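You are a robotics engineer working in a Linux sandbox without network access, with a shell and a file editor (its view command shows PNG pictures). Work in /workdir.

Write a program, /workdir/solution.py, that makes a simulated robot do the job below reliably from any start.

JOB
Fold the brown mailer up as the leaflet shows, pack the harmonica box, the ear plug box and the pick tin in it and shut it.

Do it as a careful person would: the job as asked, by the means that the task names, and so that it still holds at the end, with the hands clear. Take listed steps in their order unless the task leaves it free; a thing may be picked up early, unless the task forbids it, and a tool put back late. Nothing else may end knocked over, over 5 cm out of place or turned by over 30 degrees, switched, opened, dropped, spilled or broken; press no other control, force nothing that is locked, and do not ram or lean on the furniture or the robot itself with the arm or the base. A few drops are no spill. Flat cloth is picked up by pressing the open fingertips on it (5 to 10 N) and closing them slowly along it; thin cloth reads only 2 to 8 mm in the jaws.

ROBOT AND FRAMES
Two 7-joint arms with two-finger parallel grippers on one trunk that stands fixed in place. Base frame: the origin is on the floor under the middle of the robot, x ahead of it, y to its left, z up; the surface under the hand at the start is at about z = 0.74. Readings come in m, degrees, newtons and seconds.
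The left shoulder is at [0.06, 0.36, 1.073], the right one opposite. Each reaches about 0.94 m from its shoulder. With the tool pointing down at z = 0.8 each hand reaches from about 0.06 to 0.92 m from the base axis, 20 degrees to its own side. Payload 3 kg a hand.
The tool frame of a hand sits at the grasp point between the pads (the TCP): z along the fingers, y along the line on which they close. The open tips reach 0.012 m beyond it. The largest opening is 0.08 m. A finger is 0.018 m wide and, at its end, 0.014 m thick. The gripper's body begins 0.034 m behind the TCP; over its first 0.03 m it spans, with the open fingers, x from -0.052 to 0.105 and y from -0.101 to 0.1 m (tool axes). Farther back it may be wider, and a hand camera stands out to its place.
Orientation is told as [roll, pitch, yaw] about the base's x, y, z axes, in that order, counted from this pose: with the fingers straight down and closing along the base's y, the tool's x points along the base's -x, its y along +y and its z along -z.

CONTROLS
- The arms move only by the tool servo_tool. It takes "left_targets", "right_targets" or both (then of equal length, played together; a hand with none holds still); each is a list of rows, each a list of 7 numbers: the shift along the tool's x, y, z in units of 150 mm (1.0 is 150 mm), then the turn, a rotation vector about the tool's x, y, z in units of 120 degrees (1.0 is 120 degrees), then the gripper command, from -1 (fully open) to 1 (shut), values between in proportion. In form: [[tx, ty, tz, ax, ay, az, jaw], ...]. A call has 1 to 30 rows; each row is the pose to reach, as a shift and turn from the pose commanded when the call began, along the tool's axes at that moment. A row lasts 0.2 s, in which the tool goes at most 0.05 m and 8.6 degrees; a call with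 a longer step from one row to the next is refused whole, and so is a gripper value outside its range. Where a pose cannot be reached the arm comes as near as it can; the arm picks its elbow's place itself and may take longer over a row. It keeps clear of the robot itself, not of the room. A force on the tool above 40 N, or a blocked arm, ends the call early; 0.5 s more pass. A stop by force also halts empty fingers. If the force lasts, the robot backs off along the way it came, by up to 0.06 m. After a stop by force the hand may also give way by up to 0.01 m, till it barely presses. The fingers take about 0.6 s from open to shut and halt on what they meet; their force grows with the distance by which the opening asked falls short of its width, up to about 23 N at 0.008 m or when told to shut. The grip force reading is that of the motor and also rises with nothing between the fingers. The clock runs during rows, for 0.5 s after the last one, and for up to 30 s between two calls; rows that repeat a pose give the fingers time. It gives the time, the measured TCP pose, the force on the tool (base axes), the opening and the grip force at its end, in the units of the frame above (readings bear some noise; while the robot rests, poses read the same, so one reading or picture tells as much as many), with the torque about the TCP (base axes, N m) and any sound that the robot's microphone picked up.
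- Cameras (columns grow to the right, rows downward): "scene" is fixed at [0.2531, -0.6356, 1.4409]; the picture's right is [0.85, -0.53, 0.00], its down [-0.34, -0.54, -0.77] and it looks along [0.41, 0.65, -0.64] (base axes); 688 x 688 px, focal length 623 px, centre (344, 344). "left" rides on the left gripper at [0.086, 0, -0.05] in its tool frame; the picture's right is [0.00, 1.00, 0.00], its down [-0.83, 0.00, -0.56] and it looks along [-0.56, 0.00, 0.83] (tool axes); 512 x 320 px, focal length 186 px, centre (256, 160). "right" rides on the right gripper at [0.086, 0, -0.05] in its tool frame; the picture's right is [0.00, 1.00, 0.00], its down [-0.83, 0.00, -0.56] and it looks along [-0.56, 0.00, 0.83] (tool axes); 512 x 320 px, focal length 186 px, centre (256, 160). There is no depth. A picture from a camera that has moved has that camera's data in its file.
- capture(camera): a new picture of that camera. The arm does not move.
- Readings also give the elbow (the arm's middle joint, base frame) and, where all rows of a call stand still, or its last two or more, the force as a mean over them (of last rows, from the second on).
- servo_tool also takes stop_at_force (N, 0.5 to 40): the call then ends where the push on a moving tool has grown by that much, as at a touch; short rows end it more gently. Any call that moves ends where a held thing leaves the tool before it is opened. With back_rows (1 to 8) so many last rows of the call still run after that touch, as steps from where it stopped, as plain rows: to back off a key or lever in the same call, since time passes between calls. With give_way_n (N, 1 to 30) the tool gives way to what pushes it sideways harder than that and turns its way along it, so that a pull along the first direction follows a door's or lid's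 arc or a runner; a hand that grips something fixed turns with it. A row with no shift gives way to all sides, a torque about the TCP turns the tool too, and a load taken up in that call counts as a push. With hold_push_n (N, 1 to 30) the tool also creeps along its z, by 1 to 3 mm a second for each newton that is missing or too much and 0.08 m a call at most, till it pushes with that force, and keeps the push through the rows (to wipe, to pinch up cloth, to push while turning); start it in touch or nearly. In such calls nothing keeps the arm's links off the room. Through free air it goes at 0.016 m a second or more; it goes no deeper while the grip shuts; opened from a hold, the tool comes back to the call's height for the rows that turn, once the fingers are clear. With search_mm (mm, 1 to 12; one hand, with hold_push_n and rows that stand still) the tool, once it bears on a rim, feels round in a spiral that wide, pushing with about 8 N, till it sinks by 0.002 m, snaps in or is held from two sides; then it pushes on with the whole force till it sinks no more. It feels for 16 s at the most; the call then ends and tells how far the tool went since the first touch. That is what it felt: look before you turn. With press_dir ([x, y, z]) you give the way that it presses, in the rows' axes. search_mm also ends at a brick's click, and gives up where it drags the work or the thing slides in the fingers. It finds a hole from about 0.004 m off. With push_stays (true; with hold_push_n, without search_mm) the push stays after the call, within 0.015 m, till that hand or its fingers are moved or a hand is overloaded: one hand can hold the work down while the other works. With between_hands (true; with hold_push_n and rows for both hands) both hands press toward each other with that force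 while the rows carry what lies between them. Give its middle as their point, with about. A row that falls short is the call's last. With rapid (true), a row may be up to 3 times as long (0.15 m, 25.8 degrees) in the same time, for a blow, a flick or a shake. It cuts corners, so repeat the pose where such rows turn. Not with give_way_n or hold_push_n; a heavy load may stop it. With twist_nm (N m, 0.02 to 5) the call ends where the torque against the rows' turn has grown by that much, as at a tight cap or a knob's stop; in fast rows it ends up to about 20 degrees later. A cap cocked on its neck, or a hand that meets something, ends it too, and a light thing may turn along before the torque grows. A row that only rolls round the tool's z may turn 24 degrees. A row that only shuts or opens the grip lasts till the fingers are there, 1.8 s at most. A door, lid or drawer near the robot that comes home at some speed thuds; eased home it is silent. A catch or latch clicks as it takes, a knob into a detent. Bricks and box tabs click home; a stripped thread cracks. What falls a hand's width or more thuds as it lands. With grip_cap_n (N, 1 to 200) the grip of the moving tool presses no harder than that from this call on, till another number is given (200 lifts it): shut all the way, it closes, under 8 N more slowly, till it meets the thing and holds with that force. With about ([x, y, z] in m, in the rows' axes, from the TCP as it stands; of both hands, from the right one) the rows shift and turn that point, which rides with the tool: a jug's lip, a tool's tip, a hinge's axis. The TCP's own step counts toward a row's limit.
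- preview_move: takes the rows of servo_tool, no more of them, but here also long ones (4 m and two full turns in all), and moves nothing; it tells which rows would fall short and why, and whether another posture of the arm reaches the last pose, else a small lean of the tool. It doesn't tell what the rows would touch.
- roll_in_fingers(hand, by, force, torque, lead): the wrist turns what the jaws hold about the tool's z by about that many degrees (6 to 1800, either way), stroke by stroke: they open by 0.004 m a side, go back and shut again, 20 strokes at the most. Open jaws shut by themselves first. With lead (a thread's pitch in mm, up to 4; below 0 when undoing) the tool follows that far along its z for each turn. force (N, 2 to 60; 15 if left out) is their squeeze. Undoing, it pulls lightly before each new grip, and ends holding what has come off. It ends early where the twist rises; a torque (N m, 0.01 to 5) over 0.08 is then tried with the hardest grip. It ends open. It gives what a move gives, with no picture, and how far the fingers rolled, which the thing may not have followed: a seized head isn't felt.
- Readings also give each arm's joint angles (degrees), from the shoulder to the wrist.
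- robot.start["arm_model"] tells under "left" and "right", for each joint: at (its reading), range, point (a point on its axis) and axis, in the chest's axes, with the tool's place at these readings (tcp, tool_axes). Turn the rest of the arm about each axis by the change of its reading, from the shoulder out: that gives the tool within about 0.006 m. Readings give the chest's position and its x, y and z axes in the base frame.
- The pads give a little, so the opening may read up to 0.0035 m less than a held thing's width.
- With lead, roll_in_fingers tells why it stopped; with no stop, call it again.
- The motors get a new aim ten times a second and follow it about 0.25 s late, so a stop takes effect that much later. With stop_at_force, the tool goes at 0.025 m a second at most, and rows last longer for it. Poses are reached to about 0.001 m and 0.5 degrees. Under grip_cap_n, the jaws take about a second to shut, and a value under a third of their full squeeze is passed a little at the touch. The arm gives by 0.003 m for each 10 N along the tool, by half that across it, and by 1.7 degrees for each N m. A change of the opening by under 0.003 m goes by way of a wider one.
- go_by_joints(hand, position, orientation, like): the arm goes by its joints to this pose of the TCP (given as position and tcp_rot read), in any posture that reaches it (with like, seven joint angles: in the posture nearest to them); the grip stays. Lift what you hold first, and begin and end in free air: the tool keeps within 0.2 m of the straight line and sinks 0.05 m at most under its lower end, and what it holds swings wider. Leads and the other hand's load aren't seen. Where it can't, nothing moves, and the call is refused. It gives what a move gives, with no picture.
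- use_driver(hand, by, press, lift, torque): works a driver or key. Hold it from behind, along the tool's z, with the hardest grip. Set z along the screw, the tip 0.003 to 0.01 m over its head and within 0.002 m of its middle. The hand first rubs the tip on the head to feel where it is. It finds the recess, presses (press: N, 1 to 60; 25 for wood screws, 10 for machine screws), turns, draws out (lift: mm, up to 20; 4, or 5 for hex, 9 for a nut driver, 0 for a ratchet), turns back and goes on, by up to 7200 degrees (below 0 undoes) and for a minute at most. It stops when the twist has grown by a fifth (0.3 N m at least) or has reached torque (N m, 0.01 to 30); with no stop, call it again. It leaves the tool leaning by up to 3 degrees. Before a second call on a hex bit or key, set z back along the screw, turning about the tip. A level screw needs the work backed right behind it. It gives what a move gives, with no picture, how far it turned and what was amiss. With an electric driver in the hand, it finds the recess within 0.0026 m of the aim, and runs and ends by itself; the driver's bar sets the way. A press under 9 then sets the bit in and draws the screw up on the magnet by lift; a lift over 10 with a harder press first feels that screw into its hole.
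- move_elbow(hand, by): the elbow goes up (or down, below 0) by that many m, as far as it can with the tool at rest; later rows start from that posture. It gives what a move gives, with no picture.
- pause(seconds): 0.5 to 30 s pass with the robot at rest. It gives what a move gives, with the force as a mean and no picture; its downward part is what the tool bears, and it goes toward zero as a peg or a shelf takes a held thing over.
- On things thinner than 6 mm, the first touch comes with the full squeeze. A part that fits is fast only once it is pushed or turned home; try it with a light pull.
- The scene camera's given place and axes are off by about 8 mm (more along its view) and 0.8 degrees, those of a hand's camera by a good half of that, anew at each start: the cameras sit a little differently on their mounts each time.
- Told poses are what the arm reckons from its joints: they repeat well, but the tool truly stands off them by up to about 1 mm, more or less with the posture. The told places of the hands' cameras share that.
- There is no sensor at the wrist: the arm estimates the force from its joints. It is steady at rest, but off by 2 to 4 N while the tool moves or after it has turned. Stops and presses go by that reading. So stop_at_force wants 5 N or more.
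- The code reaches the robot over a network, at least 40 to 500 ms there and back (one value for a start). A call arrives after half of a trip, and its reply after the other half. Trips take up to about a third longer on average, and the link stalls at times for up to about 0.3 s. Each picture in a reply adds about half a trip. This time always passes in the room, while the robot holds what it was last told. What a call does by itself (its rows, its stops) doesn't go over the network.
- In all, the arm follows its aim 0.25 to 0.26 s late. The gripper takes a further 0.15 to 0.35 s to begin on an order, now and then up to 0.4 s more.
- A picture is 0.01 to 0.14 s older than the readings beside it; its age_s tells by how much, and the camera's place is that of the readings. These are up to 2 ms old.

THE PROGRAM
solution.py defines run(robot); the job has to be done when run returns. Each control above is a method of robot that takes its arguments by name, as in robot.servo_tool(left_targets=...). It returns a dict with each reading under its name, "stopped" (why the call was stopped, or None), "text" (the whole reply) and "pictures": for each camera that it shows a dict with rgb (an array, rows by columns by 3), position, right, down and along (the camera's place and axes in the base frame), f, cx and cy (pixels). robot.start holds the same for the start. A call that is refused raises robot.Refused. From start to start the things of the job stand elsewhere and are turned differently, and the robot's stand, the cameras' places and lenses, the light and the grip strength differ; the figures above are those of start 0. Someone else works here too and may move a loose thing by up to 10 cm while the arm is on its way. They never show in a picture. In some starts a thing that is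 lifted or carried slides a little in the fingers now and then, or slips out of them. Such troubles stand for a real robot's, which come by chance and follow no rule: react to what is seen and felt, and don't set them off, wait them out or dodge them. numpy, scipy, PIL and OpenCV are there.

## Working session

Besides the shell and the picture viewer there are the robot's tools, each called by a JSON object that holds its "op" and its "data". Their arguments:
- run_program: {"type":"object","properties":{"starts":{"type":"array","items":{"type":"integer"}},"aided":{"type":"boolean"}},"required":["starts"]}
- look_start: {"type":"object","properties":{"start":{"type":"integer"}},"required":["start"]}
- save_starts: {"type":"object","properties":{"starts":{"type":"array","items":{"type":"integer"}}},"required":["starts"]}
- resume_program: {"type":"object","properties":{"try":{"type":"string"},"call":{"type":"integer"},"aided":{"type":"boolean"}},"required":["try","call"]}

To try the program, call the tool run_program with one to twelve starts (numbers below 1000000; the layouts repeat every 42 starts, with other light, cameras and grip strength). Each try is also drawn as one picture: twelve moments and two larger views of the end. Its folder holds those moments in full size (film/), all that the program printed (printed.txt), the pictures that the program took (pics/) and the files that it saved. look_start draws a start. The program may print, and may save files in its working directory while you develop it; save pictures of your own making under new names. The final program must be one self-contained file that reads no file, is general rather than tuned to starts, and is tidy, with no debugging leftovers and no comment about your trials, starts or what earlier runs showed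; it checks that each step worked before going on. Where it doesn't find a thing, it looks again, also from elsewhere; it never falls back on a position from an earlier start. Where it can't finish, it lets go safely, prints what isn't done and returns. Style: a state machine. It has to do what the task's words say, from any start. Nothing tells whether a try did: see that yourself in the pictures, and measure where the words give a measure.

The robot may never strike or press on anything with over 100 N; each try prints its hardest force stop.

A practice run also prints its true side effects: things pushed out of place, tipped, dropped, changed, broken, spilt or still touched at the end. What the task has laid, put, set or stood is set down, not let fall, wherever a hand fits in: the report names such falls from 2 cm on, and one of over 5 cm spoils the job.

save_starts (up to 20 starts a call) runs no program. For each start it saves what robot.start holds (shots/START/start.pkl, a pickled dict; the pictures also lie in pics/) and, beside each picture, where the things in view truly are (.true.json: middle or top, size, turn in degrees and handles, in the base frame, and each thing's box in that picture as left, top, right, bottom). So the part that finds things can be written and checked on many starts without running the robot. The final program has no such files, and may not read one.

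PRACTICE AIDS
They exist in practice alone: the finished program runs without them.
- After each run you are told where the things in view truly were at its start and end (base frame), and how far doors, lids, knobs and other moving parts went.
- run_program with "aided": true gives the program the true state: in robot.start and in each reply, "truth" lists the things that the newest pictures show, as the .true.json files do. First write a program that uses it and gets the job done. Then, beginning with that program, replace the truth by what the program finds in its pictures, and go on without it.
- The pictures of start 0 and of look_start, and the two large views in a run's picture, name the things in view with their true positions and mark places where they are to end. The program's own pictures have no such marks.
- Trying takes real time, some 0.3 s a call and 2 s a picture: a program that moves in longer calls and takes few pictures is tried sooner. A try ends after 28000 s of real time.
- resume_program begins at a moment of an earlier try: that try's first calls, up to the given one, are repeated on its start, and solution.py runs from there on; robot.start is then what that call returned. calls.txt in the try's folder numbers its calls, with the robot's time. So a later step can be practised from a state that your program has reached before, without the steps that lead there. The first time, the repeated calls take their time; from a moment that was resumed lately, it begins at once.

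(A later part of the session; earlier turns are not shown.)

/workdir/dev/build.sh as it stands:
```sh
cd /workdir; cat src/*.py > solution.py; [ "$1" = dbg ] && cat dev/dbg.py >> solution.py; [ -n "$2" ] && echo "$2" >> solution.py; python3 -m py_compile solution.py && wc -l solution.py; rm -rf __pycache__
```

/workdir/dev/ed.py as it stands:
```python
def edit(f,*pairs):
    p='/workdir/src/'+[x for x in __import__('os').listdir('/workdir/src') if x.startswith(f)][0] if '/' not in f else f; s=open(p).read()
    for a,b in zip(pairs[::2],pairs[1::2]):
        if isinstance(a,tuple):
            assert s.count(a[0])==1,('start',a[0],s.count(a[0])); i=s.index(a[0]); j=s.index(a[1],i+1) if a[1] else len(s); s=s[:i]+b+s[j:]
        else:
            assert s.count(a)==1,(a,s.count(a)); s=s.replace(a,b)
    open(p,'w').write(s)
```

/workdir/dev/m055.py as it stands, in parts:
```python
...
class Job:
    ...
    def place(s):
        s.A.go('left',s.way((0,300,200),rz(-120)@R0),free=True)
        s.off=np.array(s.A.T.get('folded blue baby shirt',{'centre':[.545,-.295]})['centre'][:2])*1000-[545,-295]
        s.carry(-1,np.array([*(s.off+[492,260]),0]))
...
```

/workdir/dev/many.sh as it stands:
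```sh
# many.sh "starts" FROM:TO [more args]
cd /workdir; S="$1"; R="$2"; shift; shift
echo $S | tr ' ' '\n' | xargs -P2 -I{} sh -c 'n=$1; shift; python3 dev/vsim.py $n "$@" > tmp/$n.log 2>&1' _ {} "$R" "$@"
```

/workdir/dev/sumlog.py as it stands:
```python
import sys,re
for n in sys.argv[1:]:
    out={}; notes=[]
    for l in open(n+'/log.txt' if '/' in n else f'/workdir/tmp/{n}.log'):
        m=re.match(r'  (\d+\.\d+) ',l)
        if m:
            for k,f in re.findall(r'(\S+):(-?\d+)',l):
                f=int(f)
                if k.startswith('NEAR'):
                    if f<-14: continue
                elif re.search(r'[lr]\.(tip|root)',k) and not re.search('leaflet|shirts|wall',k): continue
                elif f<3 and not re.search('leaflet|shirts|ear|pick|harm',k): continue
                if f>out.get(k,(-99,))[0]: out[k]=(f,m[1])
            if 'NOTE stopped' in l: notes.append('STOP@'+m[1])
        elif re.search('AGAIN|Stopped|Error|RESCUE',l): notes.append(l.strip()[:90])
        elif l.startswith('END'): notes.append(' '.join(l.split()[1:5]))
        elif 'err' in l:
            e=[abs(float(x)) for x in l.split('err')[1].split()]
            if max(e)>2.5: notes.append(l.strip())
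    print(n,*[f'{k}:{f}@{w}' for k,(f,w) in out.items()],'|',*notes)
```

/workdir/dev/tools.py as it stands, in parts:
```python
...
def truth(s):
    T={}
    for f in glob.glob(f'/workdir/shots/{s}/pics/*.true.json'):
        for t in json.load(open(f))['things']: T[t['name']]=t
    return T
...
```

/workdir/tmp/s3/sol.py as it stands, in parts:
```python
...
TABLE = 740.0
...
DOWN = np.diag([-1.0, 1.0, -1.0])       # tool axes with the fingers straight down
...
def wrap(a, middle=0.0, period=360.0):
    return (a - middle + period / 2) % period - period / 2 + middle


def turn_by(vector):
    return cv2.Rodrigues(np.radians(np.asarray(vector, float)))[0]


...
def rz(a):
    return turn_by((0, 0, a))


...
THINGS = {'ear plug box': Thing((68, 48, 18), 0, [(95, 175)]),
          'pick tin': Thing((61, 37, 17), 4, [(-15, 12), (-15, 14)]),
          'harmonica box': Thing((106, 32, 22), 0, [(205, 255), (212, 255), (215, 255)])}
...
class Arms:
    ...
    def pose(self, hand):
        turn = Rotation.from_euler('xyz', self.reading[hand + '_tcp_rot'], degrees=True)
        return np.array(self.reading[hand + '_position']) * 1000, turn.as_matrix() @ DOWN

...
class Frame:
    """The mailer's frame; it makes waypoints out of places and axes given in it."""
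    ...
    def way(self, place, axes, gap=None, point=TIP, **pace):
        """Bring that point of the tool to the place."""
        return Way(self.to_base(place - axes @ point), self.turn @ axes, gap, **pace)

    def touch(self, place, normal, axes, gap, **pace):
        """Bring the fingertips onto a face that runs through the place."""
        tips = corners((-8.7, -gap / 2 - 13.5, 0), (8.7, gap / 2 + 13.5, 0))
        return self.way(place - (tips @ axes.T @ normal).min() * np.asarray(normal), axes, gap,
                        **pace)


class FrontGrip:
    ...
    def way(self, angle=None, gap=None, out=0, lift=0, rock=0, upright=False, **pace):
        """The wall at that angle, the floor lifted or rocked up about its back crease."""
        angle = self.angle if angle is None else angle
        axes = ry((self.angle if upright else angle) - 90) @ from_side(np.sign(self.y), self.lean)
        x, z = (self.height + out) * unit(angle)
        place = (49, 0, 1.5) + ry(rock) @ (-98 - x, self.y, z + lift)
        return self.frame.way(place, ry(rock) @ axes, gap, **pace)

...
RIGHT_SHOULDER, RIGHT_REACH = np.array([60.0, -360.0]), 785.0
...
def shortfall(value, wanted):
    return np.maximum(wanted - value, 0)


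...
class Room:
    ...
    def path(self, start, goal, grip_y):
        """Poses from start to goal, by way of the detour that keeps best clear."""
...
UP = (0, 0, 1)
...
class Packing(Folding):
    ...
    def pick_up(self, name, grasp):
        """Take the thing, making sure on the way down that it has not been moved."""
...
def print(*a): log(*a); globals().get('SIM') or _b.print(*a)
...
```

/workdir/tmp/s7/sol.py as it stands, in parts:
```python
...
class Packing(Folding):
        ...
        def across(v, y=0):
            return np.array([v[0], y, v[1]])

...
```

```bash
cd /workdir; grep "  survey" tmp/25.log; sed -n '/-- 20/,/-- 23/p' tmp/25.log | cut -c1-150 | grep -v "^  21"; python3 - <<'E'
import sys; sys.path.insert(0,'dev')
import tools, numpy as np
o=[]
for k in range(40):
    T=tools.truth(k)
    for n in ('pick tin','harmonica box','ear plug box'):
        if n in T:
            p=np.array(T[n]['centre'][:2])*1000; o.append((round(np.linalg.norm(p-(60,-360))),k,n,p.round().tolist(),T[n]['yaw']))
print(sorted(o)[-8:]); print(sorted(o)[:5])
E
```

```text
  survey 581.0 236.1 19.0 true 581.0 236.0 19.0 corner [448. 512.] {'e': '528 1 82', 'p': '751 70 165', 'h': '718 -70 80'}
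-- 20 turn the box #218
  20.1 #219 t=368 l50 R3 TF=62 LW=90 RW=89 | 558 222 85 3
  loc #221 q=0.48 v2 0.2s moved -1 0 -0 err -0.8 0.4 -0.3
  20.2 #222 t=370 l50 R50 FW=84 | 558 222 85 0
  20.3 #223 t=372 l50 R50 
  20.4 #224 t=374 l50 r50 
-- 21 pack the ear plug box #224
  thing ear plug box 527 -1 82 true 527 -1 749 -98 0
  thing ear plug box 527 -1 82 true 527 -1 749 -98 0
  thing ear plug box 527 -1 82 true 527 -1 749 -98 0
  loc #236 q=0.50 v2 0.3s moved -0 0 0 err -1.1 0.6 -0.1
  thing ear plug box 537 228 84 true 537 228 856 -95 2
-- 22 pack the pick tin #240
  22.1 #241 t=390 l50 R80 
  thing pick tin 751 68 166 true 750 68 748 166 0
  22.2 #243 t=393 l50 R61  right~UNREACH:6
  22.3 #244 t=394 l50 R61  right~UNREACH:13
  thing pick tin 750 68 166 true 750 68 748 166 0
  22.4 #246 t=395 l50 R61  right~UNREACH:72
  thing pick tin 749 68 166 true 750 68 748 166 0
  22.5 #248 t=396 l50 R61  right~UNREACH:97
  22.6 #249 t=397 l50 R37  right~UNREACH:93
  22.7 #250 t=401 l50 R37  right~UNREACH:82
  loc #252 q=0.52 v2 0.3s moved 0 0 -0 err -0.3 0.6 -0.0
  thing pick tin 585 223 85 true 585 225 857 -95 0
  22.8 #253 t=404 l50 R37 
  22.9 #254 t=406 l50 R46 
  22.10 #255 t=406 l50 R80 
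-- 23 pack the harmonica box #256
[(709, 39, 'pick tin', [635.0, 54.0], 128.0), (710, 17, 'pick tin', [676.0, -7.0], -91.0), (718, 25, 'harmonica box', [718.0, -72.0], -100.0), (730, 33, 'pick tin', [635.0, 89.0], 29.0), (734, 22, 'pick tin', [694.0, 9.0], -120.0), (757, 15, 'pick tin', [731.0, -10.0], -71.0), (766, 9, 'pick tin', [755.0, -39.0], -159.0), (812, 25, 'pick tin', [750.0, 68.0], 166.0)]
[(298, 6, 'harmonica box', [347.0, -280.0], 94.0), (300, 31, 'ear plug box', [288.0, -165.0], 75.0), (331, 32, 'ear plug box', [336.0, -177.0], -118.0), (348, 6, 'ear plug box', [353.0, -172.0], -97.0), (350, 8, 'ear plug box', [343.0, -154.0], 86.0)]
```

```bash
cd /workdir; cat > /tmp/e.py <<'E'
from ed import edit
edit('g_',"RIGHT_SHOULDER, RIGHT_REACH = np.array([60.0, -360.0]), 785.0\n","",
("def grasps_of(","def choose_grasp"),'''def grasps_of(name, pose):
    """Ways to take a thing from above, the best first, and whether they take it squarely across.

    For a thing that lies far off, the hand leans toward its shoulder.
    """
    length, width, height = THINGS[name].size
    out = pose[:2] - RIGHT_SHOULDER
    reach = np.linalg.norm(out)
    lean = turn_by(np.r_[out[1], -out[0], 0] / reach * np.clip((reach + 15 - RIGHT_REACH) / 4, 0, 22))
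    frame, grasps = Frame(*pose[:2], 0), []
    for skew, gap in ((0, width + 24), (0, width + 12), (90, length + 12), (22, 80), (-22, 80)):
        for yaw in wrap(pose[2] + skew, 45, 180) + np.array([0, 180]):
            if gap <= 80 and yaw < 200:
                axes = lean @ rz(yaw) @ DOWN
                ways = frame.way((0, 0, height - 10), axes, gap), frame.touch((0, 0, 3), UP, axes, gap)
                grasps.append((max(ways, key=lambda way: way.place[2]), skew == 0))
    return grasps


''',
"        return room - np.linalg.norm(pose[:2] - (x, y)) / 50\n","        return (room - np.linalg.norm(pose[:2] - (x, y)) / 50\n                - shortfall(RIGHT_REACH - 40, np.linalg.norm(RIGHT_SHOULDER - (x, y))))\n")
edit('e_',"MIDDLE_YAW = {","RIGHT_SHOULDER, RIGHT_REACH = np.array([60.0, -360.0]), 785.0\nMIDDLE_YAW = {")
edit('h_',"UP = (0, 0, 1)\n","")
edit('a_',"DOWN = np.diag","UP = (0, 0, 1)\nDOWN = np.diag")
edit('f_',
("            x, y, _ = self.things.pop(name)","        for eye in eyes"),'''            x, y, _ = self.things.pop(name)
            out = (min(x, self.leaflet[0] - 70), y - 90) - RIGHT_SHOULDER
            eyes.insert(0, (*(RIGHT_SHOULDER + out * min(1, 690 / np.linalg.norm(out))), TABLE + 230))
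''')
edit('i_',"def pick_up(self, name, grasp):","def pick_up(self, name, pose, grasp):","self.pick_up(name, grasp)","self.pick_up(name, pose, grasp)",
"seen[:2] - grasp.place[:2]) > 12","seen[:2] - pose[:2]) > 12",
"            grasp = grasp._replace(place=np.r_[seen[:2], grasp.place[2]])\n","            grasp, pose = grasp._replace(place=grasp.place + (seen - pose) * (1, 1, 0)), seen\n")
E
dev/py /tmp/e.py; sh dev/many.sh "25 3" 21:23; python3 dev/sumlog.py 25 3 | cut -c1-400;  sed -n '/-- 22/,/-- 23/p' tmp/25.log | cut -c1-150 | grep "thing\|UNR"; sh dev/build.sh dbg
```

```text
25 base~pick:2@22.9 |
3 |
  thing pick tin 750 68 166 true 750 68 748 166 0
  thing pick tin 750 68 166 true 750 68 748 166 0
  thing pick tin 749 68 166 true 750 68 748 166 0
  thing pick tin None true 585 224 853 -95 29
1753 solution.py
```

{"op": "run_program", "data": {"starts": [157,158,129,131,132,140,146,156,151,138,128,133], "aided": true}}

```text
start 157: the program ran to its end; ended at 688 s after 307 calls; force stops 0; side effects: none; picture: runs/058_start157/film.png
truly, at the start (base frame, m): brown mailer middle [0.488, 0.137, 0.741], turned 23.0 degrees; harmonica box middle [0.409, -0.128, 0.751], turned -128.0 degrees; brown mailer inside top [0.486, 0.141, 0.743], turned 23.0 degrees; ear plug box middle [0.288, -0.165, 0.749], turned 75.0 degrees; pick tin middle [0.514, -0.09, 0.748], turned -52.0 degrees; mailer leaflet middle [0.699, -0.225, 0.873], turned -90.0 degrees; brown mailer right back ear middle [0.554, 0.256, 0.741], turned to 0.0 degrees (shut 90.0, open 0.0); brown mailer right outer wall middle [0.603, 0.185, 0.741], turned to -0.0 degrees (shut 90.0, open 0.0); brown mailer right wall top middle [0.64, 0.201, 0.741], turned to 0.0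 degrees (shut 90.0, open 0.0); brown mailer right lid wing middle [0.519, 0.332, 0.741], turned to 0.0 degrees (shut 90.0, open 0.0); brown mailer back wall middle [0.455, 0.216, 0.741], turned to -0.0 degrees (shut 90.0, open 0.0); brown mailer right inner wall middle [0.676, 0.216, 0.741], turned to 0.0 degrees (shut 90.0, open 0.0); folded blue baby shirt middle [0.445, -0.295, 0.77], turned -89.0 degrees; brown mailer lid middle [0.423, 0.294, 0.741], turned to -0.0 degrees (shut 90.0, open 0.0); brown mailer right front ear middle [0.619, 0.101, 0.741], turned to -0.0 degrees (shut 90.0, open 0.0); folded grey baby shirt middle [0.453, -0.292, 0.75], turned -91.0 degrees
truly, at the end (base frame, m): brown mailer front wall middle [0.477, 0.158, 0.778], turned to 89.8 degrees (shut 90.0, open 0.0); brown mailer lid middle [0.48, 0.208, 0.812], turned to 92.1 degrees (shut 90.0, open 0.0); brown mailer tuck flap middle [0.477, 0.161, 0.777], turned to 87.5 degrees (shut 90.0, open 0.0); brown mailer left wall top middle [0.395, 0.213, 0.815], turned to 83.5 degrees (shut 90.0, open 0.0); brown mailer back wall middle [0.484, 0.255, 0.778], turned to 90.6 degrees (shut 90.0, open 0.0); brown mailer right wall top middle [0.565, 0.201, 0.815], turned to 83.5 degrees (shut 90.0, open 0.0); brown mailer right inner wall middle [0.561, 0.201, 0.78], turned to 95.9 degrees (shut 90.0, open 0.0); brown mailer left inner wall middle [0.399, 0.213, 0.78], turned to 95.9 degrees (shut 90.0, open 0.0); brown mailer right outer wall middle [0.569, 0.2, 0.778], turned to 89.7 degrees (shut 90.0, open 0.0); brown mailer left outer wall middle [0.392, 0.213, 0.778], turned to 89.7 degrees (shut 90.0, open 0.0); brown mailer left front ear middle [0.393, 0.186, 0.777], turned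 to 89.4 degrees (shut 90.0, open 0.0); mailer leaflet middle [0.699, -0.225, 0.873], turned -90.0 degrees; folded grey baby shirt middle [0.453, -0.292, 0.75], turned -91.0 degrees; folded blue baby shirt middle [0.445, -0.295, 0.77], turned -89.0 degrees
truly, parts that move: brown mailer right back ear turns from 90 (shut) to 0 (open) degrees: 0 at the start, -48.3 to 140.5 on the way, 89.4 at the end; brown mailer right outer wall turns from 90 (shut) to 0 (open) degrees: -0 at the start, -2.9 to 90.3 on the way, 89.7 at the end; brown mailer right wall top turns from 90 (shut) to 0 (open) degrees: 0 at the start, -1.6 to 99.2 on the way, 83.5 at the end; brown mailer right lid wing turns from 90 (shut) to 0 (open) degrees: 0 at the start, -1.5 to 158.9 on the way, 94.3 at the end; brown mailer back wall turns from 90 (shut) to 0 (open) degrees: -0 at the start, -0.1 to 153.6 on the way, 90.6 at the end; brown mailer right inner wall turns from 90 (shut) to 0 (open) degrees: 0 at the start, -1.4 to 106.4 on the way, 95.9 at the end; brown mailer lid turns from 90 (shut) to 0 (open) degrees: -0 at the start, -115 to 92.2 on the way, 92.1 at the end; brown mailer right front ear turns from 90 (shut) to 0 (open) degrees: -0 at the start, -0 to 149.1 on the way, 89.4 at the end
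The mailer is folded, packed and shut.

start 158: the program ran to its end; ended at 707 s after 295 calls; force stops 0; side effects: none; picture: runs/058_start158/film.png
truly, at the start (base frame, m): brown mailer middle [0.415, 0.131, 0.741], turned -96.0 degrees; harmonica box middle [0.486, -0.18, 0.751], turned 37.0 degrees; brown mailer inside top [0.419, 0.131, 0.743], turned -96.0 degrees; ear plug box middle [0.336, -0.177, 0.749], turned -118.0 degrees; pick tin middle [0.52, -0.065, 0.748], turned -165.0 degrees; mailer leaflet middle [0.682, -0.283, 0.873], turned -88.0 degrees; brown mailer left lid wing middle [0.594, 0.215, 0.741], turned to 0.0 degrees (shut 90.0, open 0.0); folded blue baby shirt middle [0.445, -0.345, 0.77], turned -89.0 degrees; brown mailer left back ear middle [0.51, 0.228, 0.741], turned to 0.0 degrees (shut 90.0, open 0.0); folded grey baby shirt middle [0.453, -0.342, 0.75], turned -91.0 degrees; brown mailer lid middle [0.584, 0.112, 0.741], turned to -0.0 degrees (shut 90.0, open 0.0); brown mailer left wall top middle [0.434, 0.295, 0.741], turned to 0.0 degrees (shut 90.0, open 0.0); brown mailer left outer wall middle [0.429, 0.255, 0.741], turned to -0.0 degrees (shut 90.0, open 0.0); brown mailer back wall middle [0.5, 0.121, 0.741], turned to -0.0 degrees (shut 90.0, open 0.0); brown mailer tuck flap middle [0.663, 0.103, 0.741], turned to -0.0 degrees (shut 90.0, open 0.0); brown mailer left inner wall middle [0.438, 0.334, 0.741], turned to 0.0 degrees (shut 90.0, open 0.0)
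truly, at the end (base frame, m): brown mailer front wall middle [0.476, 0.154, 0.778], turned to 89.4 degrees (shut 90.0, open 0.0); brown mailer lid middle [0.48, 0.204, 0.812], turned to 91.8 degrees (shut 90.0, open 0.0); brown mailer tuck flap middle [0.476, 0.157, 0.777], turned to 87.9 degrees (shut 90.0, open 0.0); brown mailer left wall top middle [0.395, 0.21, 0.815], turned to 83.8 degrees (shut 90.0, open 0.0); brown mailer back wall middle [0.483, 0.252, 0.778], turned to 90.9 degrees (shut 90.0, open 0.0); brown mailer right wall top middle [0.565, 0.197, 0.815], turned to 83.4 degrees (shut 90.0, open 0.0); brown mailer left lid wing middle [0.405, 0.212, 0.786], turned to 93.3 degrees (shut 90.0, open 0.0); brown mailer right inner wall middle [0.561, 0.198, 0.78], turned to 96.0 degrees (shut 90.0, open 0.0); brown mailer left inner wall middle [0.398, 0.21, 0.78], turned to 95.6 degrees (shut 90.0, open 0.0); brown mailer right outer wall middle [0.568, 0.197, 0.778], turned to 89.7 degrees (shut 90.0, open 0.0); brown mailer left outer wall middle [0.391, 0.21, 0.778], turned to 89.7 degrees (shut 90.0, open 0.0); brown mailer left front ear middle [0.393, 0.182, 0.777], turned to 89.4 degrees (shut 90.0, open 0.0); mailer leaflet middle [0.682, -0.283, 0.873], turned -88.0 degrees; folded grey baby shirt middle [0.453, -0.342, 0.75], turned -91.0 degrees; folded blue baby shirt middle [0.445, -0.345, 0.77], turned -89.0 degrees
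truly, parts that move: brown mailer left lid wing turns from 90 (shut) to 0 (open) degrees: 0 at the start, -1.5 to 160.6 on the way, 93.3 at the end; brown mailer left back ear turns from 90 (shut) to 0 (open) degrees: 0 at the start, -49.2 to 143.2 on the way, 89.4 at the end; brown mailer lid turns from 90 (shut) to 0 (open) degrees: -0 at the start, -113.8 to 91.9 on the way, 91.8 at the end; brown mailer left wall top turns from 90 (shut) to 0 (open) degrees: 0 at the start, -3.6 to 99.6 on the way, 83.8 at the end; brown mailer left outer wall turns from 90 (shut) to 0 (open) degrees: -0 at the start, -3.2 to 90.1 on the way, 89.7 at the end; brown mailer back wall turns from 90 (shut) to 0 (open) degrees: -0 at the start, -0 to 153.8 on the way, 90.9 at the end; brown mailer tuck flap turns from 90 (shut) to 0 (open) degrees: -0 at the start, -0 to 128.2 on the way, 87.9 at the end; brown mailer left inner wall turns from 90 (shut) to 0 (open) degrees: 0 at the start, -3.4 to 106 on the way, 95.6 at the end
The mailer is folded, packed and shut.

start 129: the program ran to its end; ended at 309 s after 112 calls; force stops 0; side effects: none; picture: runs/058_start129/film.png
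truly, at the start (base frame, m): brown mailer middle [0.577, 0.256, 0.741], turned -110.0 degrees; harmonica box middle [0.564, -0.05, 0.751], turned -1.0 degrees; brown mailer inside top [0.581, 0.254, 0.743], turned -110.0 degrees; ear plug box middle [0.449, -0.05, 0.749], turned -106.0 degrees; pick tin middle [0.671, -0.008, 0.748], turned 79.0 degrees; folded blue baby shirt middle [0.595, -0.195, 0.77], turned -89.0 degrees; folded grey baby shirt middle [0.603, -0.192, 0.75], turned -91.0 degrees; mailer leaflet middle [0.844, -0.136, 0.873], turned -90.0 degrees; brown mailer right inner wall middle [0.507, 0.064, 0.741], turned to 0.0 degrees (shut 90.0, open 0.0); brown mailer front wall middle [0.497, 0.285, 0.741], turned to -0.0 degrees (shut 90.0, open 0.0); brown mailer right front ear middle [0.462, 0.185, 0.741], turned to -0.0 degrees (shut 90.0, open 0.0); brown mailer right wall top middle [0.521, 0.101, 0.741], turned to 0.0 degrees (shut 90.0, open 0.0); brown mailer right lid wing middle [0.7, 0.101, 0.741], turned to 0.0 degrees (shut 90.0, open 0.0); brown mailer right back ear middle [0.62, 0.127, 0.741], turned to 0.0 degrees (shut 90.0, open 0.0); brown mailer left front ear middle [0.535, 0.385, 0.741], turned to -0.0 degrees (shut 90.0, open 0.0); brown mailer right outer wall middle [0.534, 0.138, 0.741], turned to -0.0 degrees (shut 90.0, open 0.0)
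truly, at the end (base frame, m): brown mailer middle [0.489, 0.343, 0.741], turned -89.0 degrees; harmonica box middle [0.564, -0.05, 0.751], turned -1.0 degrees; ear plug box middle [0.449, -0.05, 0.749], turned -106.0 degrees; pick tin middle [0.671, -0.008, 0.748], turned 79.0 degrees; brown mailer right front ear middle [0.447, 0.255, 0.782], turned to 82.8 degrees (shut 90.0, open 0.0); brown mailer front wall middle [0.425, 0.342, 0.775], turned to 66.8 degrees (shut 90.0, open 0.0); brown mailer left inner wall middle [0.486, 0.547, 0.741], turned to -0.2 degrees (shut 90.0, open 0.0); brown mailer left wall top middle [0.486, 0.508, 0.742], turned to -0.1 degrees (shut 90.0, open 0.0); brown mailer right back ear middle [0.529, 0.256, 0.781], turned to 83.3 degrees (shut 90.0, open 0.0); brown mailer left outer wall middle [0.487, 0.468, 0.742], turned to 0.1 degrees (shut 90.0, open 0.0); brown mailer left lid wing middle [0.572, 0.448, 0.855], turned to -1.5 degrees (shut 90.0, open 0.0); brown mailer left front ear middle [0.445, 0.428, 0.782], turned to 87.7 degrees (shut 90.0, open 0.0); brown mailer right outer wall middle [0.49, 0.218, 0.742], turned to 0.0 degrees (shut 90.0, open 0.0); brown mailer right lid wing middle [0.575, 0.241, 0.855], turned to -1.2 degrees (shut 90.0, open 0.0); brown mailer left back ear middle [0.554, 0.449, 0.773], turned to -21.0 degrees (shut 90.0, open 0.0); brown mailer lid middle [0.573, 0.344, 0.857], turned to -0.3 degrees (shut 90.0, open 0.0)
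truly, parts that move: brown mailer right inner wall turns from 90 (shut) to 0 (open) degrees: 0 at the start, -0.2 to 1.9 on the way, 0.1 at the end; brown mailer front wall turns from 90 (shut) to 0 (open) degrees: -0 at the start, -0 to 116.6 on the way, 66.8 at the end; brown mailer right front ear turns from 90 (shut) to 0 (open) degrees: -0 at the start, -0 to 150.2 on the way, 82.8 at the end; brown mailer right wall top turns from 90 (shut) to 0 (open) degrees: 0 at the start, -0.3 to 3.6 on the way, -0.2 at the end; brown mailer right lid wing turns from 90 (shut) to 0 (open) degrees: 0 at the start, -1.8 to 0.2 on the way, -1.2 at the end; brown mailer right back ear turns from 90 (shut) to 0 (open) degrees: 0 at the start, -48.3 to 143.3 on the way, 83.3 at the end; brown mailer left front ear turns from 90 (shut) to 0 (open) degrees: -0 at the start, -0 to 148.9 on the way, 87.7 at the end; brown mailer right outer wall turns from 90 (shut) to 0 (open) degrees: -0 at the start, -0 to 2.8 on the way, 0 at the end
Stopped at "fold the left back ear": a pose is out of reach.
Not done: fold the left back ear, straighten the back wall, roll in the left wall, roll in the right wall, fold the right wing, fold the left wing, open the lid, turn the box, pack the ear plug box, pack the pick tin, pack the harmonica box, bring the lid over, tuck the flap in, press the lid shut

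start 131: the program ran to its end; ended at 758 s after 336 calls; force stops 1, the hardest at 40 N; side effects: none; picture: runs/058_start131/film.png
truly, at the start (base frame, m): brown mailer middle [0.601, 0.226, 0.741], turned 20.0 degrees; harmonica box middle [0.469, 0.011, 0.751], turned 160.0 degrees; brown mailer inside top [0.6, 0.229, 0.743], turned 20.0 degrees; ear plug box middle [0.364, -0.003, 0.749], turned 67.0 degrees; pick tin middle [0.568, 0.006, 0.748], turned 112.0 degrees; mailer leaflet middle [0.729, -0.205, 0.873], turned -93.0 degrees; brown mailer left lid wing middle [0.447, 0.349, 0.741], turned to 0.0 degrees (shut 90.0, open 0.0); brown mailer lid middle [0.544, 0.385, 0.741], turned to -0.0 degrees (shut 90.0, open 0.0); brown mailer left back ear middle [0.473, 0.269, 0.741], turned to 0.0 degrees (shut 90.0, open 0.0); folded blue baby shirt middle [0.495, -0.195, 0.77], turned -89.0 degrees; brown mailer back wall middle [0.572, 0.306, 0.741], turned to -0.0 degrees (shut 90.0, open 0.0); brown mailer tuck flap middle [0.516, 0.461, 0.741], turned to -0.0 degrees (shut 90.0, open 0.0); folded grey baby shirt middle [0.503, -0.192, 0.75], turned -91.0 degrees; brown mailer left outer wall middle [0.484, 0.183, 0.741], turned to -0.0 degrees (shut 90.0, open 0.0); brown mailer right lid wing middle [0.642, 0.419, 0.741], turned to 0.0 degrees (shut 90.0, open 0.0); brown mailer left wall top middle [0.446, 0.17, 0.741], turned to 0.0 degrees (shut 90.0, open 0.0)
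truly, at the end (base frame, m): brown mailer front wall middle [0.473, 0.156, 0.778], turned to 89.4 degrees (shut 90.0, open 0.0); brown mailer lid middle [0.477, 0.206, 0.812], turned to 91.8 degrees (shut 90.0, open 0.0); brown mailer tuck flap middle [0.473, 0.159, 0.777], turned to 87.8 degrees (shut 90.0, open 0.0); brown mailer left wall top middle [0.392, 0.212, 0.815], turned to 82.3 degrees (shut 90.0, open 0.0); brown mailer back wall middle [0.48, 0.254, 0.778], turned to 91.0 degrees (shut 90.0, open 0.0); brown mailer right wall top middle [0.561, 0.2, 0.815], turned to 82.0 degrees (shut 90.0, open 0.0); brown mailer left lid wing middle [0.403, 0.214, 0.786], turned to 95.8 degrees (shut 90.0, open 0.0); brown mailer right inner wall middle [0.558, 0.2, 0.78], turned to 97.4 degrees (shut 90.0, open 0.0); brown mailer left inner wall middle [0.395, 0.211, 0.78], turned to 97.1 degrees (shut 90.0, open 0.0); brown mailer right outer wall middle [0.565, 0.199, 0.778], turned to 89.7 degrees (shut 90.0, open 0.0); brown mailer left outer wall middle [0.388, 0.212, 0.778], turned to 89.7 degrees (shut 90.0, open 0.0); brown mailer left front ear middle [0.39, 0.184, 0.777], turned to 89.4 degrees (shut 90.0, open 0.0); folded blue baby shirt middle [0.495, -0.195, 0.77], turned -89.0 degrees; folded grey baby shirt middle [0.503, -0.192, 0.75], turned -91.0 degrees; mailer leaflet middle [0.729, -0.205, 0.873], turned -93.0 degrees
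truly, parts that move: brown mailer left lid wing turns from 90 (shut) to 0 (open) degrees: 0 at the start, -1.5 to 163.6 on the way, 95.8 at the end; brown mailer lid turns from 90 (shut) to 0 (open) degrees: -0 at the start, -114.2 to 91.8 on the way, 91.8 at the end; brown mailer left back ear turns from 90 (shut) to 0 (open) degrees: 0 at the start, -43.3 to 141 on the way, 89.4 at the end; brown mailer back wall turns from 90 (shut) to 0 (open) degrees: -0 at the start, -0 to 152.3 on the way, 91 at the end; brown mailer tuck flap turns from 90 (shut) to 0 (open) degrees: -0 at the start, -0 to 114.6 on the way, 87.8 at the end; brown mailer left outer wall turns from 90 (shut) to 0 (open) degrees: -0 at the start, -1.2 to 90.3 on the way, 89.7 at the end; brown mailer right lid wing turns from 90 (shut) to 0 (open) degrees: 0 at the start, -1.5 to 159.5 on the way, 91.8 at the end; brown mailer left wall top turns from 90 (shut) to 0 (open) degrees: 0 at the start, -4.7 to 97.8 on the way, 82.3 at the end
The mailer is folded, packed and shut.

start 132: the program ran to its end; ended at 705 s after 301 calls; force stops 0; side effects: none; picture: runs/058_start132/film.png
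truly, at the start (base frame, m): brown mailer middle [0.496, 0.014, 0.741], turned -73.0 degrees; harmonica box middle [0.347, -0.28, 0.751], turned 94.0 degrees; brown mailer inside top [0.5, 0.015, 0.743], turned -73.0 degrees; ear plug box middle [0.353, -0.172, 0.749], turned -97.0 degrees; pick tin middle [0.604, -0.243, 0.748], turned 113.0 degrees; folded blue baby shirt middle [0.495, -0.395, 0.77], turned -89.0 degrees; folded grey baby shirt middle [0.503, -0.392, 0.75], turned -91.0 degrees; brown mailer lid middle [0.658, 0.063, 0.741], turned to -0.0 degrees (shut 90.0, open 0.0); brown mailer left lid wing middle [0.627, 0.162, 0.741], turned to 0.0 degrees (shut 90.0, open 0.0); brown mailer back wall middle [0.578, 0.039, 0.741], turned to -0.0 degrees (shut 90.0, open 0.0); brown mailer tuck flap middle [0.735, 0.087, 0.741], turned to -0.0 degrees (shut 90.0, open 0.0); brown mailer left back ear middle [0.545, 0.14, 0.741], turned to 0.0 degrees (shut 90.0, open 0.0); mailer leaflet middle [0.747, -0.312, 0.873], turned -91.0 degrees; brown mailer right lid wing middle [0.687, -0.036, 0.741], turned to 0.0 degrees (shut 90.0, open 0.0); brown mailer right back ear middle [0.607, -0.064, 0.741], turned to 0.0 degrees (shut 90.0, open 0.0); brown mailer right inner wall middle [0.555, -0.181, 0.741], turned to 0.0 degrees (shut 90.0, open 0.0)
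truly, at the end (base frame, m): brown mailer middle [0.48, 0.205, 0.741], turned -4.0 degrees; brown mailer front wall middle [0.476, 0.156, 0.778], turned to 89.5 degrees (shut 90.0, open 0.0); brown mailer lid middle [0.48, 0.205, 0.812], turned to 91.9 degrees (shut 90.0, open 0.0); brown mailer tuck flap middle [0.477, 0.159, 0.777], turned to 87.7 degrees (shut 90.0, open 0.0); brown mailer left wall top middle [0.395, 0.211, 0.815], turned to 82.4 degrees (shut 90.0, open 0.0); brown mailer back wall middle [0.484, 0.253, 0.778], turned to 90.9 degrees (shut 90.0, open 0.0); brown mailer right wall top middle [0.565, 0.198, 0.815], turned to 82.7 degrees (shut 90.0, open 0.0); brown mailer right inner wall middle [0.561, 0.199, 0.78], turned to 96.7 degrees (shut 90.0, open 0.0); brown mailer left inner wall middle [0.399, 0.211, 0.78], turned to 96.9 degrees (shut 90.0, open 0.0); brown mailer right outer wall middle [0.568, 0.198, 0.778], turned to 89.7 degrees (shut 90.0, open 0.0); brown mailer left outer wall middle [0.392, 0.212, 0.778], turned to 89.7 degrees (shut 90.0, open 0.0); brown mailer left front ear middle [0.393, 0.184, 0.777], turned to 89.4 degrees (shut 90.0, open 0.0); mailer leaflet middle [0.747, -0.312, 0.873], turned -91.0 degrees
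truly, parts that move: brown mailer lid turns from 90 (shut) to 0 (open) degrees: -0 at the start, -115.3 to 91.9 on the way, 91.9 at the end; brown mailer left lid wing turns from 90 (shut) to 0 (open) degrees: 0 at the start, -1.6 to 158.3 on the way, 94.1 at the end; brown mailer back wall turns from 90 (shut) to 0 (open) degrees: -0 at the start, -0 to 153 on the way, 90.9 at the end; brown mailer tuck flap turns from 90 (shut) to 0 (open) degrees: -0 at the start, -0 to 115 on the way, 87.7 at the end; brown mailer left back ear turns from 90 (shut) to 0 (open) degrees: 0 at the start, -46.1 to 141.3 on the way, 89.4 at the end; brown mailer right lid wing turns from 90 (shut) to 0 (open) degrees: 0 at the start, -3.3 to 160 on the way, 94.9 at the end; brown mailer right back ear turns from 90 (shut) to 0 (open) degrees: 0 at the start, -46.1 to 141.8 on the way, 89.4 at the end; brown mailer right inner wall turns from 90 (shut) to 0 (open) degrees: 0 at the start, -1.1 to 109.8 on the way, 96.7 at the end
The mailer is folded, packed and shut.

start 140: the program ran to its end; ended at 678 s after 313 calls; force stops 0; side effects: none; picture: runs/058_start140/film.png
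truly, at the start (base frame, m): brown mailer middle [0.538, 0.067, 0.741], turned 15.0 degrees; harmonica box middle [0.481, -0.146, 0.751], turned 87.0 degrees; brown mailer inside top [0.537, 0.071, 0.743], turned 15.0 degrees; ear plug box middle [0.358, -0.156, 0.749], turned -72.0 degrees; pick tin middle [0.587, -0.135, 0.748], turned -30.0 degrees; folded blue baby shirt middle [0.495, -0.345, 0.77], turned -89.0 degrees; folded grey baby shirt middle [0.503, -0.342, 0.75], turned -91.0 degrees; mailer leaflet middle [0.749, -0.265, 0.873], turned -89.0 degrees; brown mailer back wall middle [0.516, 0.15, 0.741], turned to -0.0 degrees (shut 90.0, open 0.0); brown mailer lid middle [0.495, 0.231, 0.741], turned to -0.0 degrees (shut 90.0, open 0.0); brown mailer left back ear middle [0.414, 0.121, 0.741], turned to 0.0 degrees (shut 90.0, open 0.0); brown mailer left lid wing middle [0.395, 0.203, 0.741], turned to 0.0 degrees (shut 90.0, open 0.0); brown mailer right back ear middle [0.62, 0.176, 0.741], turned to 0.0 degrees (shut 90.0, open 0.0); brown mailer right lid wing middle [0.595, 0.256, 0.741], turned to 0.0 degrees (shut 90.0, open 0.0); brown mailer tuck flap middle [0.474, 0.308, 0.741], turned to -0.0 degrees (shut 90.0, open 0.0); brown mailer left outer wall middle [0.417, 0.035, 0.741], turned to -0.0 degrees (shut 90.0, open 0.0)
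truly, at the end (base frame, m): brown mailer front wall middle [0.476, 0.156, 0.778], turned to 89.6 degrees (shut 90.0, open 0.0); brown mailer lid middle [0.48, 0.205, 0.812], turned to 91.9 degrees (shut 90.0, open 0.0); brown mailer tuck flap middle [0.477, 0.158, 0.777], turned to 87.7 degrees (shut 90.0, open 0.0); brown mailer left wall top middle [0.395, 0.211, 0.815], turned to 81.9 degrees (shut 90.0, open 0.0); brown mailer back wall middle [0.484, 0.253, 0.778], turned to 90.8 degrees (shut 90.0, open 0.0); brown mailer right wall top middle [0.565, 0.198, 0.815], turned to 82.2 degrees (shut 90.0, open 0.0); brown mailer left lid wing middle [0.405, 0.214, 0.786], turned to 93.7 degrees (shut 90.0, open 0.0); brown mailer right inner wall middle [0.561, 0.198, 0.78], turned to 97.2 degrees (shut 90.0, open 0.0); brown mailer left inner wall middle [0.399, 0.211, 0.78], turned to 97.5 degrees (shut 90.0, open 0.0); brown mailer right outer wall middle [0.568, 0.198, 0.778], turned to 89.7 degrees (shut 90.0, open 0.0); brown mailer left outer wall middle [0.392, 0.212, 0.778], turned to 89.7 degrees (shut 90.0, open 0.0); brown mailer left front ear middle [0.393, 0.184, 0.777], turned to 89.4 degrees (shut 90.0, open 0.0); mailer leaflet middle [0.749, -0.265, 0.873], turned -89.0 degrees; folded grey baby shirt middle [0.503, -0.342, 0.75], turned -91.0 degrees; folded blue baby shirt middle [0.495, -0.345, 0.77], turned -89.0 degrees
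truly, parts that move: brown mailer back wall turns from 90 (shut) to 0 (open) degrees: -0 at the start, -0 to 153.8 on the way, 90.8 at the end; brown mailer lid turns from 90 (shut) to 0 (open) degrees: -0 at the start, -113.3 to 92 on the way, 91.9 at the end; brown mailer left back ear turns from 90 (shut) to 0 (open) degrees: 0 at the start, -49 to 141.5 on the way, 89.4 at the end; brown mailer left lid wing turns from 90 (shut) to 0 (open) degrees: 0 at the start, -1.6 to 158.6 on the way, 93.7 at the end; brown mailer right back ear turns from 90 (shut) to 0 (open) degrees: 0 at the start, -49 to 138.5 on the way, 89.4 at the end; brown mailer right lid wing turns from 90 (shut) to 0 (open) degrees: 0 at the start, -1.7 to 158.4 on the way, 94 at the end; brown mailer tuck flap turns from 90 (shut) to 0 (open) degrees: -0 at the start, -0 to 130 on the way, 87.7 at the end; brown mailer left outer wall turns from 90 (shut) to 0 (open) degrees: -0 at the start, -0.6 to 90.3 on the way, 89.7 at the end
The mailer is folded, packed and shut.

start 146: the program ran to its end; ended at 747 s after 309 calls; force stops 0; side effects: none; picture: runs/058_start146/film.png
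truly, at the start (base frame, m): brown mailer middle [0.642, 0.135, 0.741], turned 50.0 degrees; harmonica box middle [0.508, -0.142, 0.751], turned -10.0 degrees; brown mailer inside top [0.639, 0.138, 0.743], turned 50.0 degrees; ear plug box middle [0.399, -0.068, 0.749], turned -60.0 degrees; pick tin middle [0.619, -0.084, 0.748], turned -3.0 degrees; mailer leaflet middle [0.787, -0.278, 0.873], turned -90.0 degrees; brown mailer right lid wing middle [0.58, 0.323, 0.741], turned to 0.0 degrees (shut 90.0, open 0.0); folded blue baby shirt middle [0.545, -0.345, 0.77], turned -89.0 degrees; brown mailer lid middle [0.512, 0.244, 0.741], turned to -0.0 degrees (shut 90.0, open 0.0); brown mailer right back ear middle [0.646, 0.271, 0.741], turned to 0.0 degrees (shut 90.0, open 0.0); brown mailer back wall middle [0.576, 0.19, 0.741], turned to -0.0 degrees (shut 90.0, open 0.0); brown mailer tuck flap middle [0.451, 0.296, 0.741], turned to -0.0 degrees (shut 90.0, open 0.0); folded grey baby shirt middle [0.553, -0.342, 0.75], turned -91.0 degrees; brown mailer left lid wing middle [0.446, 0.164, 0.741], turned to 0.0 degrees (shut 90.0, open 0.0); brown mailer right outer wall middle [0.722, 0.231, 0.741], turned to -0.0 degrees (shut 90.0, open 0.0); brown mailer left back ear middle [0.509, 0.108, 0.741], turned to 0.0 degrees (shut 90.0, open 0.0)
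truly, at the end (base frame, m): brown mailer front wall middle [0.475, 0.155, 0.778], turned to 89.5 degrees (shut 90.0, open 0.0); brown mailer lid middle [0.478, 0.204, 0.812], turned to 91.9 degrees (shut 90.0, open 0.0); brown mailer tuck flap middle [0.475, 0.158, 0.777], turned to 87.7 degrees (shut 90.0, open 0.0); brown mailer left wall top middle [0.393, 0.209, 0.815], turned to 82.4 degrees (shut 90.0, open 0.0); brown mailer back wall middle [0.481, 0.252, 0.778], turned to 90.9 degrees (shut 90.0, open 0.0); brown mailer right wall top middle [0.563, 0.199, 0.815], turned to 82.0 degrees (shut 90.0, open 0.0); brown mailer right inner wall middle [0.559, 0.199, 0.78], turned to 97.4 degrees (shut 90.0, open 0.0); brown mailer left inner wall middle [0.397, 0.208, 0.78], turned to 97.0 degrees (shut 90.0, open 0.0); brown mailer right outer wall middle [0.566, 0.199, 0.778], turned to 89.7 degrees (shut 90.0, open 0.0); brown mailer left outer wall middle [0.39, 0.209, 0.778], turned to 89.7 degrees (shut 90.0, open 0.0); brown mailer left front ear middle [0.392, 0.181, 0.777], turned to 89.4 degrees (shut 90.0, open 0.0); folded grey baby shirt middle [0.553, -0.342, 0.75], turned -91.0 degrees; folded blue baby shirt middle [0.545, -0.345, 0.77], turned -89.0 degrees; mailer leaflet middle [0.787, -0.278, 0.873], turned -90.0 degrees
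truly, parts that move: brown mailer right lid wing turns from 90 (shut) to 0 (open) degrees: 0 at the start, -1.8 to 163 on the way, 92.2 at the end; brown mailer lid turns from 90 (shut) to 0 (open) degrees: -0 at the start, -115 to 92 on the way, 91.9 at the end; brown mailer right back ear turns from 90 (shut) to 0 (open) degrees: 0 at the start, -49.8 to 141.8 on the way, 89.4 at the end; brown mailer back wall turns from 90 (shut) to 0 (open) degrees: -0 at the start, -0 to 154 on the way, 90.9 at the end; brown mailer tuck flap turns from 90 (shut) to 0 (open) degrees: -0 at the start, -0 to 130 on the way, 87.7 at the end; brown mailer left lid wing turns from 90 (shut) to 0 (open) degrees: 0 at the start, -1.6 to 157.7 on the way, 92.2 at the end; brown mailer right outer wall turns from 90 (shut) to 0 (open) degrees: -0 at the start, -2.4 to 90.3 on the way, 89.7 at the end; brown mailer left back ear turns from 90 (shut) to 0 (open) degrees: 0 at the start, -49.8 to 141.1 on the way, 89.4 at the end
The mailer is folded, packed and shut.

start 156: the program ran to its end; ended at 729 s after 306 calls; force stops 0; side effects: none; picture: runs/058_start156/film.png
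truly, at the start (base frame, m): brown mailer middle [0.476, 0.12, 0.741], turned -16.0 degrees; harmonica box middle [0.409, -0.076, 0.751], turned 178.0 degrees; brown mailer inside top [0.477, 0.124, 0.743], turned -16.0 degrees; ear plug box middle [0.368, -0.175, 0.749], turned 64.0 degrees; pick tin middle [0.564, -0.108, 0.748], turned -69.0 degrees; mailer leaflet middle [0.746, -0.263, 0.873], turned -89.0 degrees; folded blue baby shirt middle [0.495, -0.345, 0.77], turned -89.0 degrees; folded grey baby shirt middle [0.503, -0.342, 0.75], turned -91.0 degrees; brown mailer tuck flap middle [0.545, 0.36, 0.741], turned to -0.0 degrees (shut 90.0, open 0.0); brown mailer lid middle [0.523, 0.283, 0.741], turned to -0.0 degrees (shut 90.0, open 0.0); brown mailer right lid wing middle [0.622, 0.253, 0.741], turned to 0.0 degrees (shut 90.0, open 0.0); brown mailer back wall middle [0.5, 0.202, 0.741], turned to -0.0 degrees (shut 90.0, open 0.0); brown mailer right back ear middle [0.602, 0.171, 0.741], turned to 0.0 degrees (shut 90.0, open 0.0); brown mailer left lid wing middle [0.423, 0.31, 0.741], turned to 0.0 degrees (shut 90.0, open 0.0); brown mailer left back ear middle [0.397, 0.23, 0.741], turned to 0.0 degrees (shut 90.0, open 0.0); door lever middle [0.872, 0.562, 1.021], turned to -0.0 degrees (shut 0.0, open 40.0)
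truly, at the end (base frame, m): brown mailer front wall middle [0.473, 0.154, 0.778], turned to 89.5 degrees (shut 90.0, open 0.0); brown mailer lid middle [0.477, 0.203, 0.812], turned to 91.9 degrees (shut 90.0, open 0.0); brown mailer tuck flap middle [0.473, 0.157, 0.777], turned to 87.7 degrees (shut 90.0, open 0.0); brown mailer left wall top middle [0.392, 0.21, 0.815], turned to 81.7 degrees (shut 90.0, open 0.0); brown mailer back wall middle [0.482, 0.251, 0.778], turned to 90.8 degrees (shut 90.0, open 0.0); brown mailer right wall top middle [0.562, 0.195, 0.815], turned to 82.6 degrees (shut 90.0, open 0.0); brown mailer left lid wing middle [0.403, 0.212, 0.786], turned to 95.1 degrees (shut 90.0, open 0.0); brown mailer right inner wall middle [0.558, 0.196, 0.78], turned to 96.8 degrees (shut 90.0, open 0.0); brown mailer left inner wall middle [0.396, 0.21, 0.78], turned to 97.7 degrees (shut 90.0, open 0.0); brown mailer right outer wall middle [0.565, 0.195, 0.778], turned to 89.7 degrees (shut 90.0, open 0.0); brown mailer left outer wall middle [0.389, 0.211, 0.778], turned to 89.7 degrees (shut 90.0, open 0.0); mailer leaflet middle [0.746, -0.263, 0.873], turned -89.0 degrees; folded grey baby shirt middle [0.503, -0.342, 0.75], turned -91.0 degrees; folded blue baby shirt middle [0.495, -0.345, 0.77], turned -89.0 degrees
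truly, parts that move: brown mailer tuck flap turns from 90 (shut) to 0 (open) degrees: -0 at the start, -0 to 114.9 on the way, 87.7 at the end; brown mailer lid turns from 90 (shut) to 0 (open) degrees: -0 at the start, -114.1 to 92 on the way, 91.9 at the end; brown mailer right lid wing turns from 90 (shut) to 0 (open) degrees: 0 at the start, -1.5 to 155.3 on the way, 92.2 at the end; brown mailer back wall turns from 90 (shut) to 0 (open) degrees: -0 at the start, -0 to 153.2 on the way, 90.8 at the end; brown mailer right back ear turns from 90 (shut) to 0 (open) degrees: 0 at the start, -46.9 to 139.6 on the way, 89.4 at the end; brown mailer left lid wing turns from 90 (shut) to 0 (open) degrees: 0 at the start, -5.4 to 160.3 on the way, 95.1 at the end; brown mailer left back ear turns from 90 (shut) to 0 (open) degrees: 0 at the start, -46.9 to 142.8 on the way, 89.4 at the end; door lever turns from 0 (shut) to 40 (open) degrees: -0 at the start, -0 to -0 on the way, -0 at the end
The mailer is folded, packed and shut.

start 151: the program ran to its end; ended at 719 s after 284 calls; force stops 0; side effects: none; picture: runs/058_start151/film.png
truly, at the start (base frame, m): brown mailer middle [0.581, 0.236, 0.741], turned -71.0 degrees; harmonica box middle [0.718, -0.072, 0.751], turned -100.0 degrees; brown mailer inside top [0.585, 0.238, 0.743], turned -71.0 degrees; ear plug box middle [0.527, -0.001, 0.749], turned -98.0 degrees; pick tin middle [0.75, 0.068, 0.748], turned 166.0 degrees; brown mailer left outer wall middle [0.539, 0.354, 0.741], turned to -0.0 degrees (shut 90.0, open 0.0); brown mailer left back ear middle [0.625, 0.365, 0.741], turned to 0.0 degrees (shut 90.0, open 0.0); brown mailer left wall top middle [0.526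, 0.392, 0.741], turned to 0.0 degrees (shut 90.0, open 0.0); brown mailer left inner wall middle [0.513, 0.428, 0.741], turned to 0.0 degrees (shut 90.0, open 0.0); brown mailer left front ear middle [0.466, 0.309, 0.741], turned to -0.0 degrees (shut 90.0, open 0.0); brown mailer back wall middle [0.662, 0.265, 0.741], turned to -0.0 degrees (shut 90.0, open 0.0); brown mailer left lid wing middle [0.705, 0.39, 0.741], turned to 0.0 degrees (shut 90.0, open 0.0); folded blue baby shirt middle [0.645, -0.245, 0.77], turned -89.0 degrees; brown mailer front wall middle [0.501, 0.208, 0.741], turned to -0.0 degrees (shut 90.0, open 0.0); brown mailer lid middle [0.741, 0.293, 0.741], turned to -0.0 degrees (shut 90.0, open 0.0); folded grey baby shirt middle [0.653, -0.242, 0.75], turned -91.0 degrees
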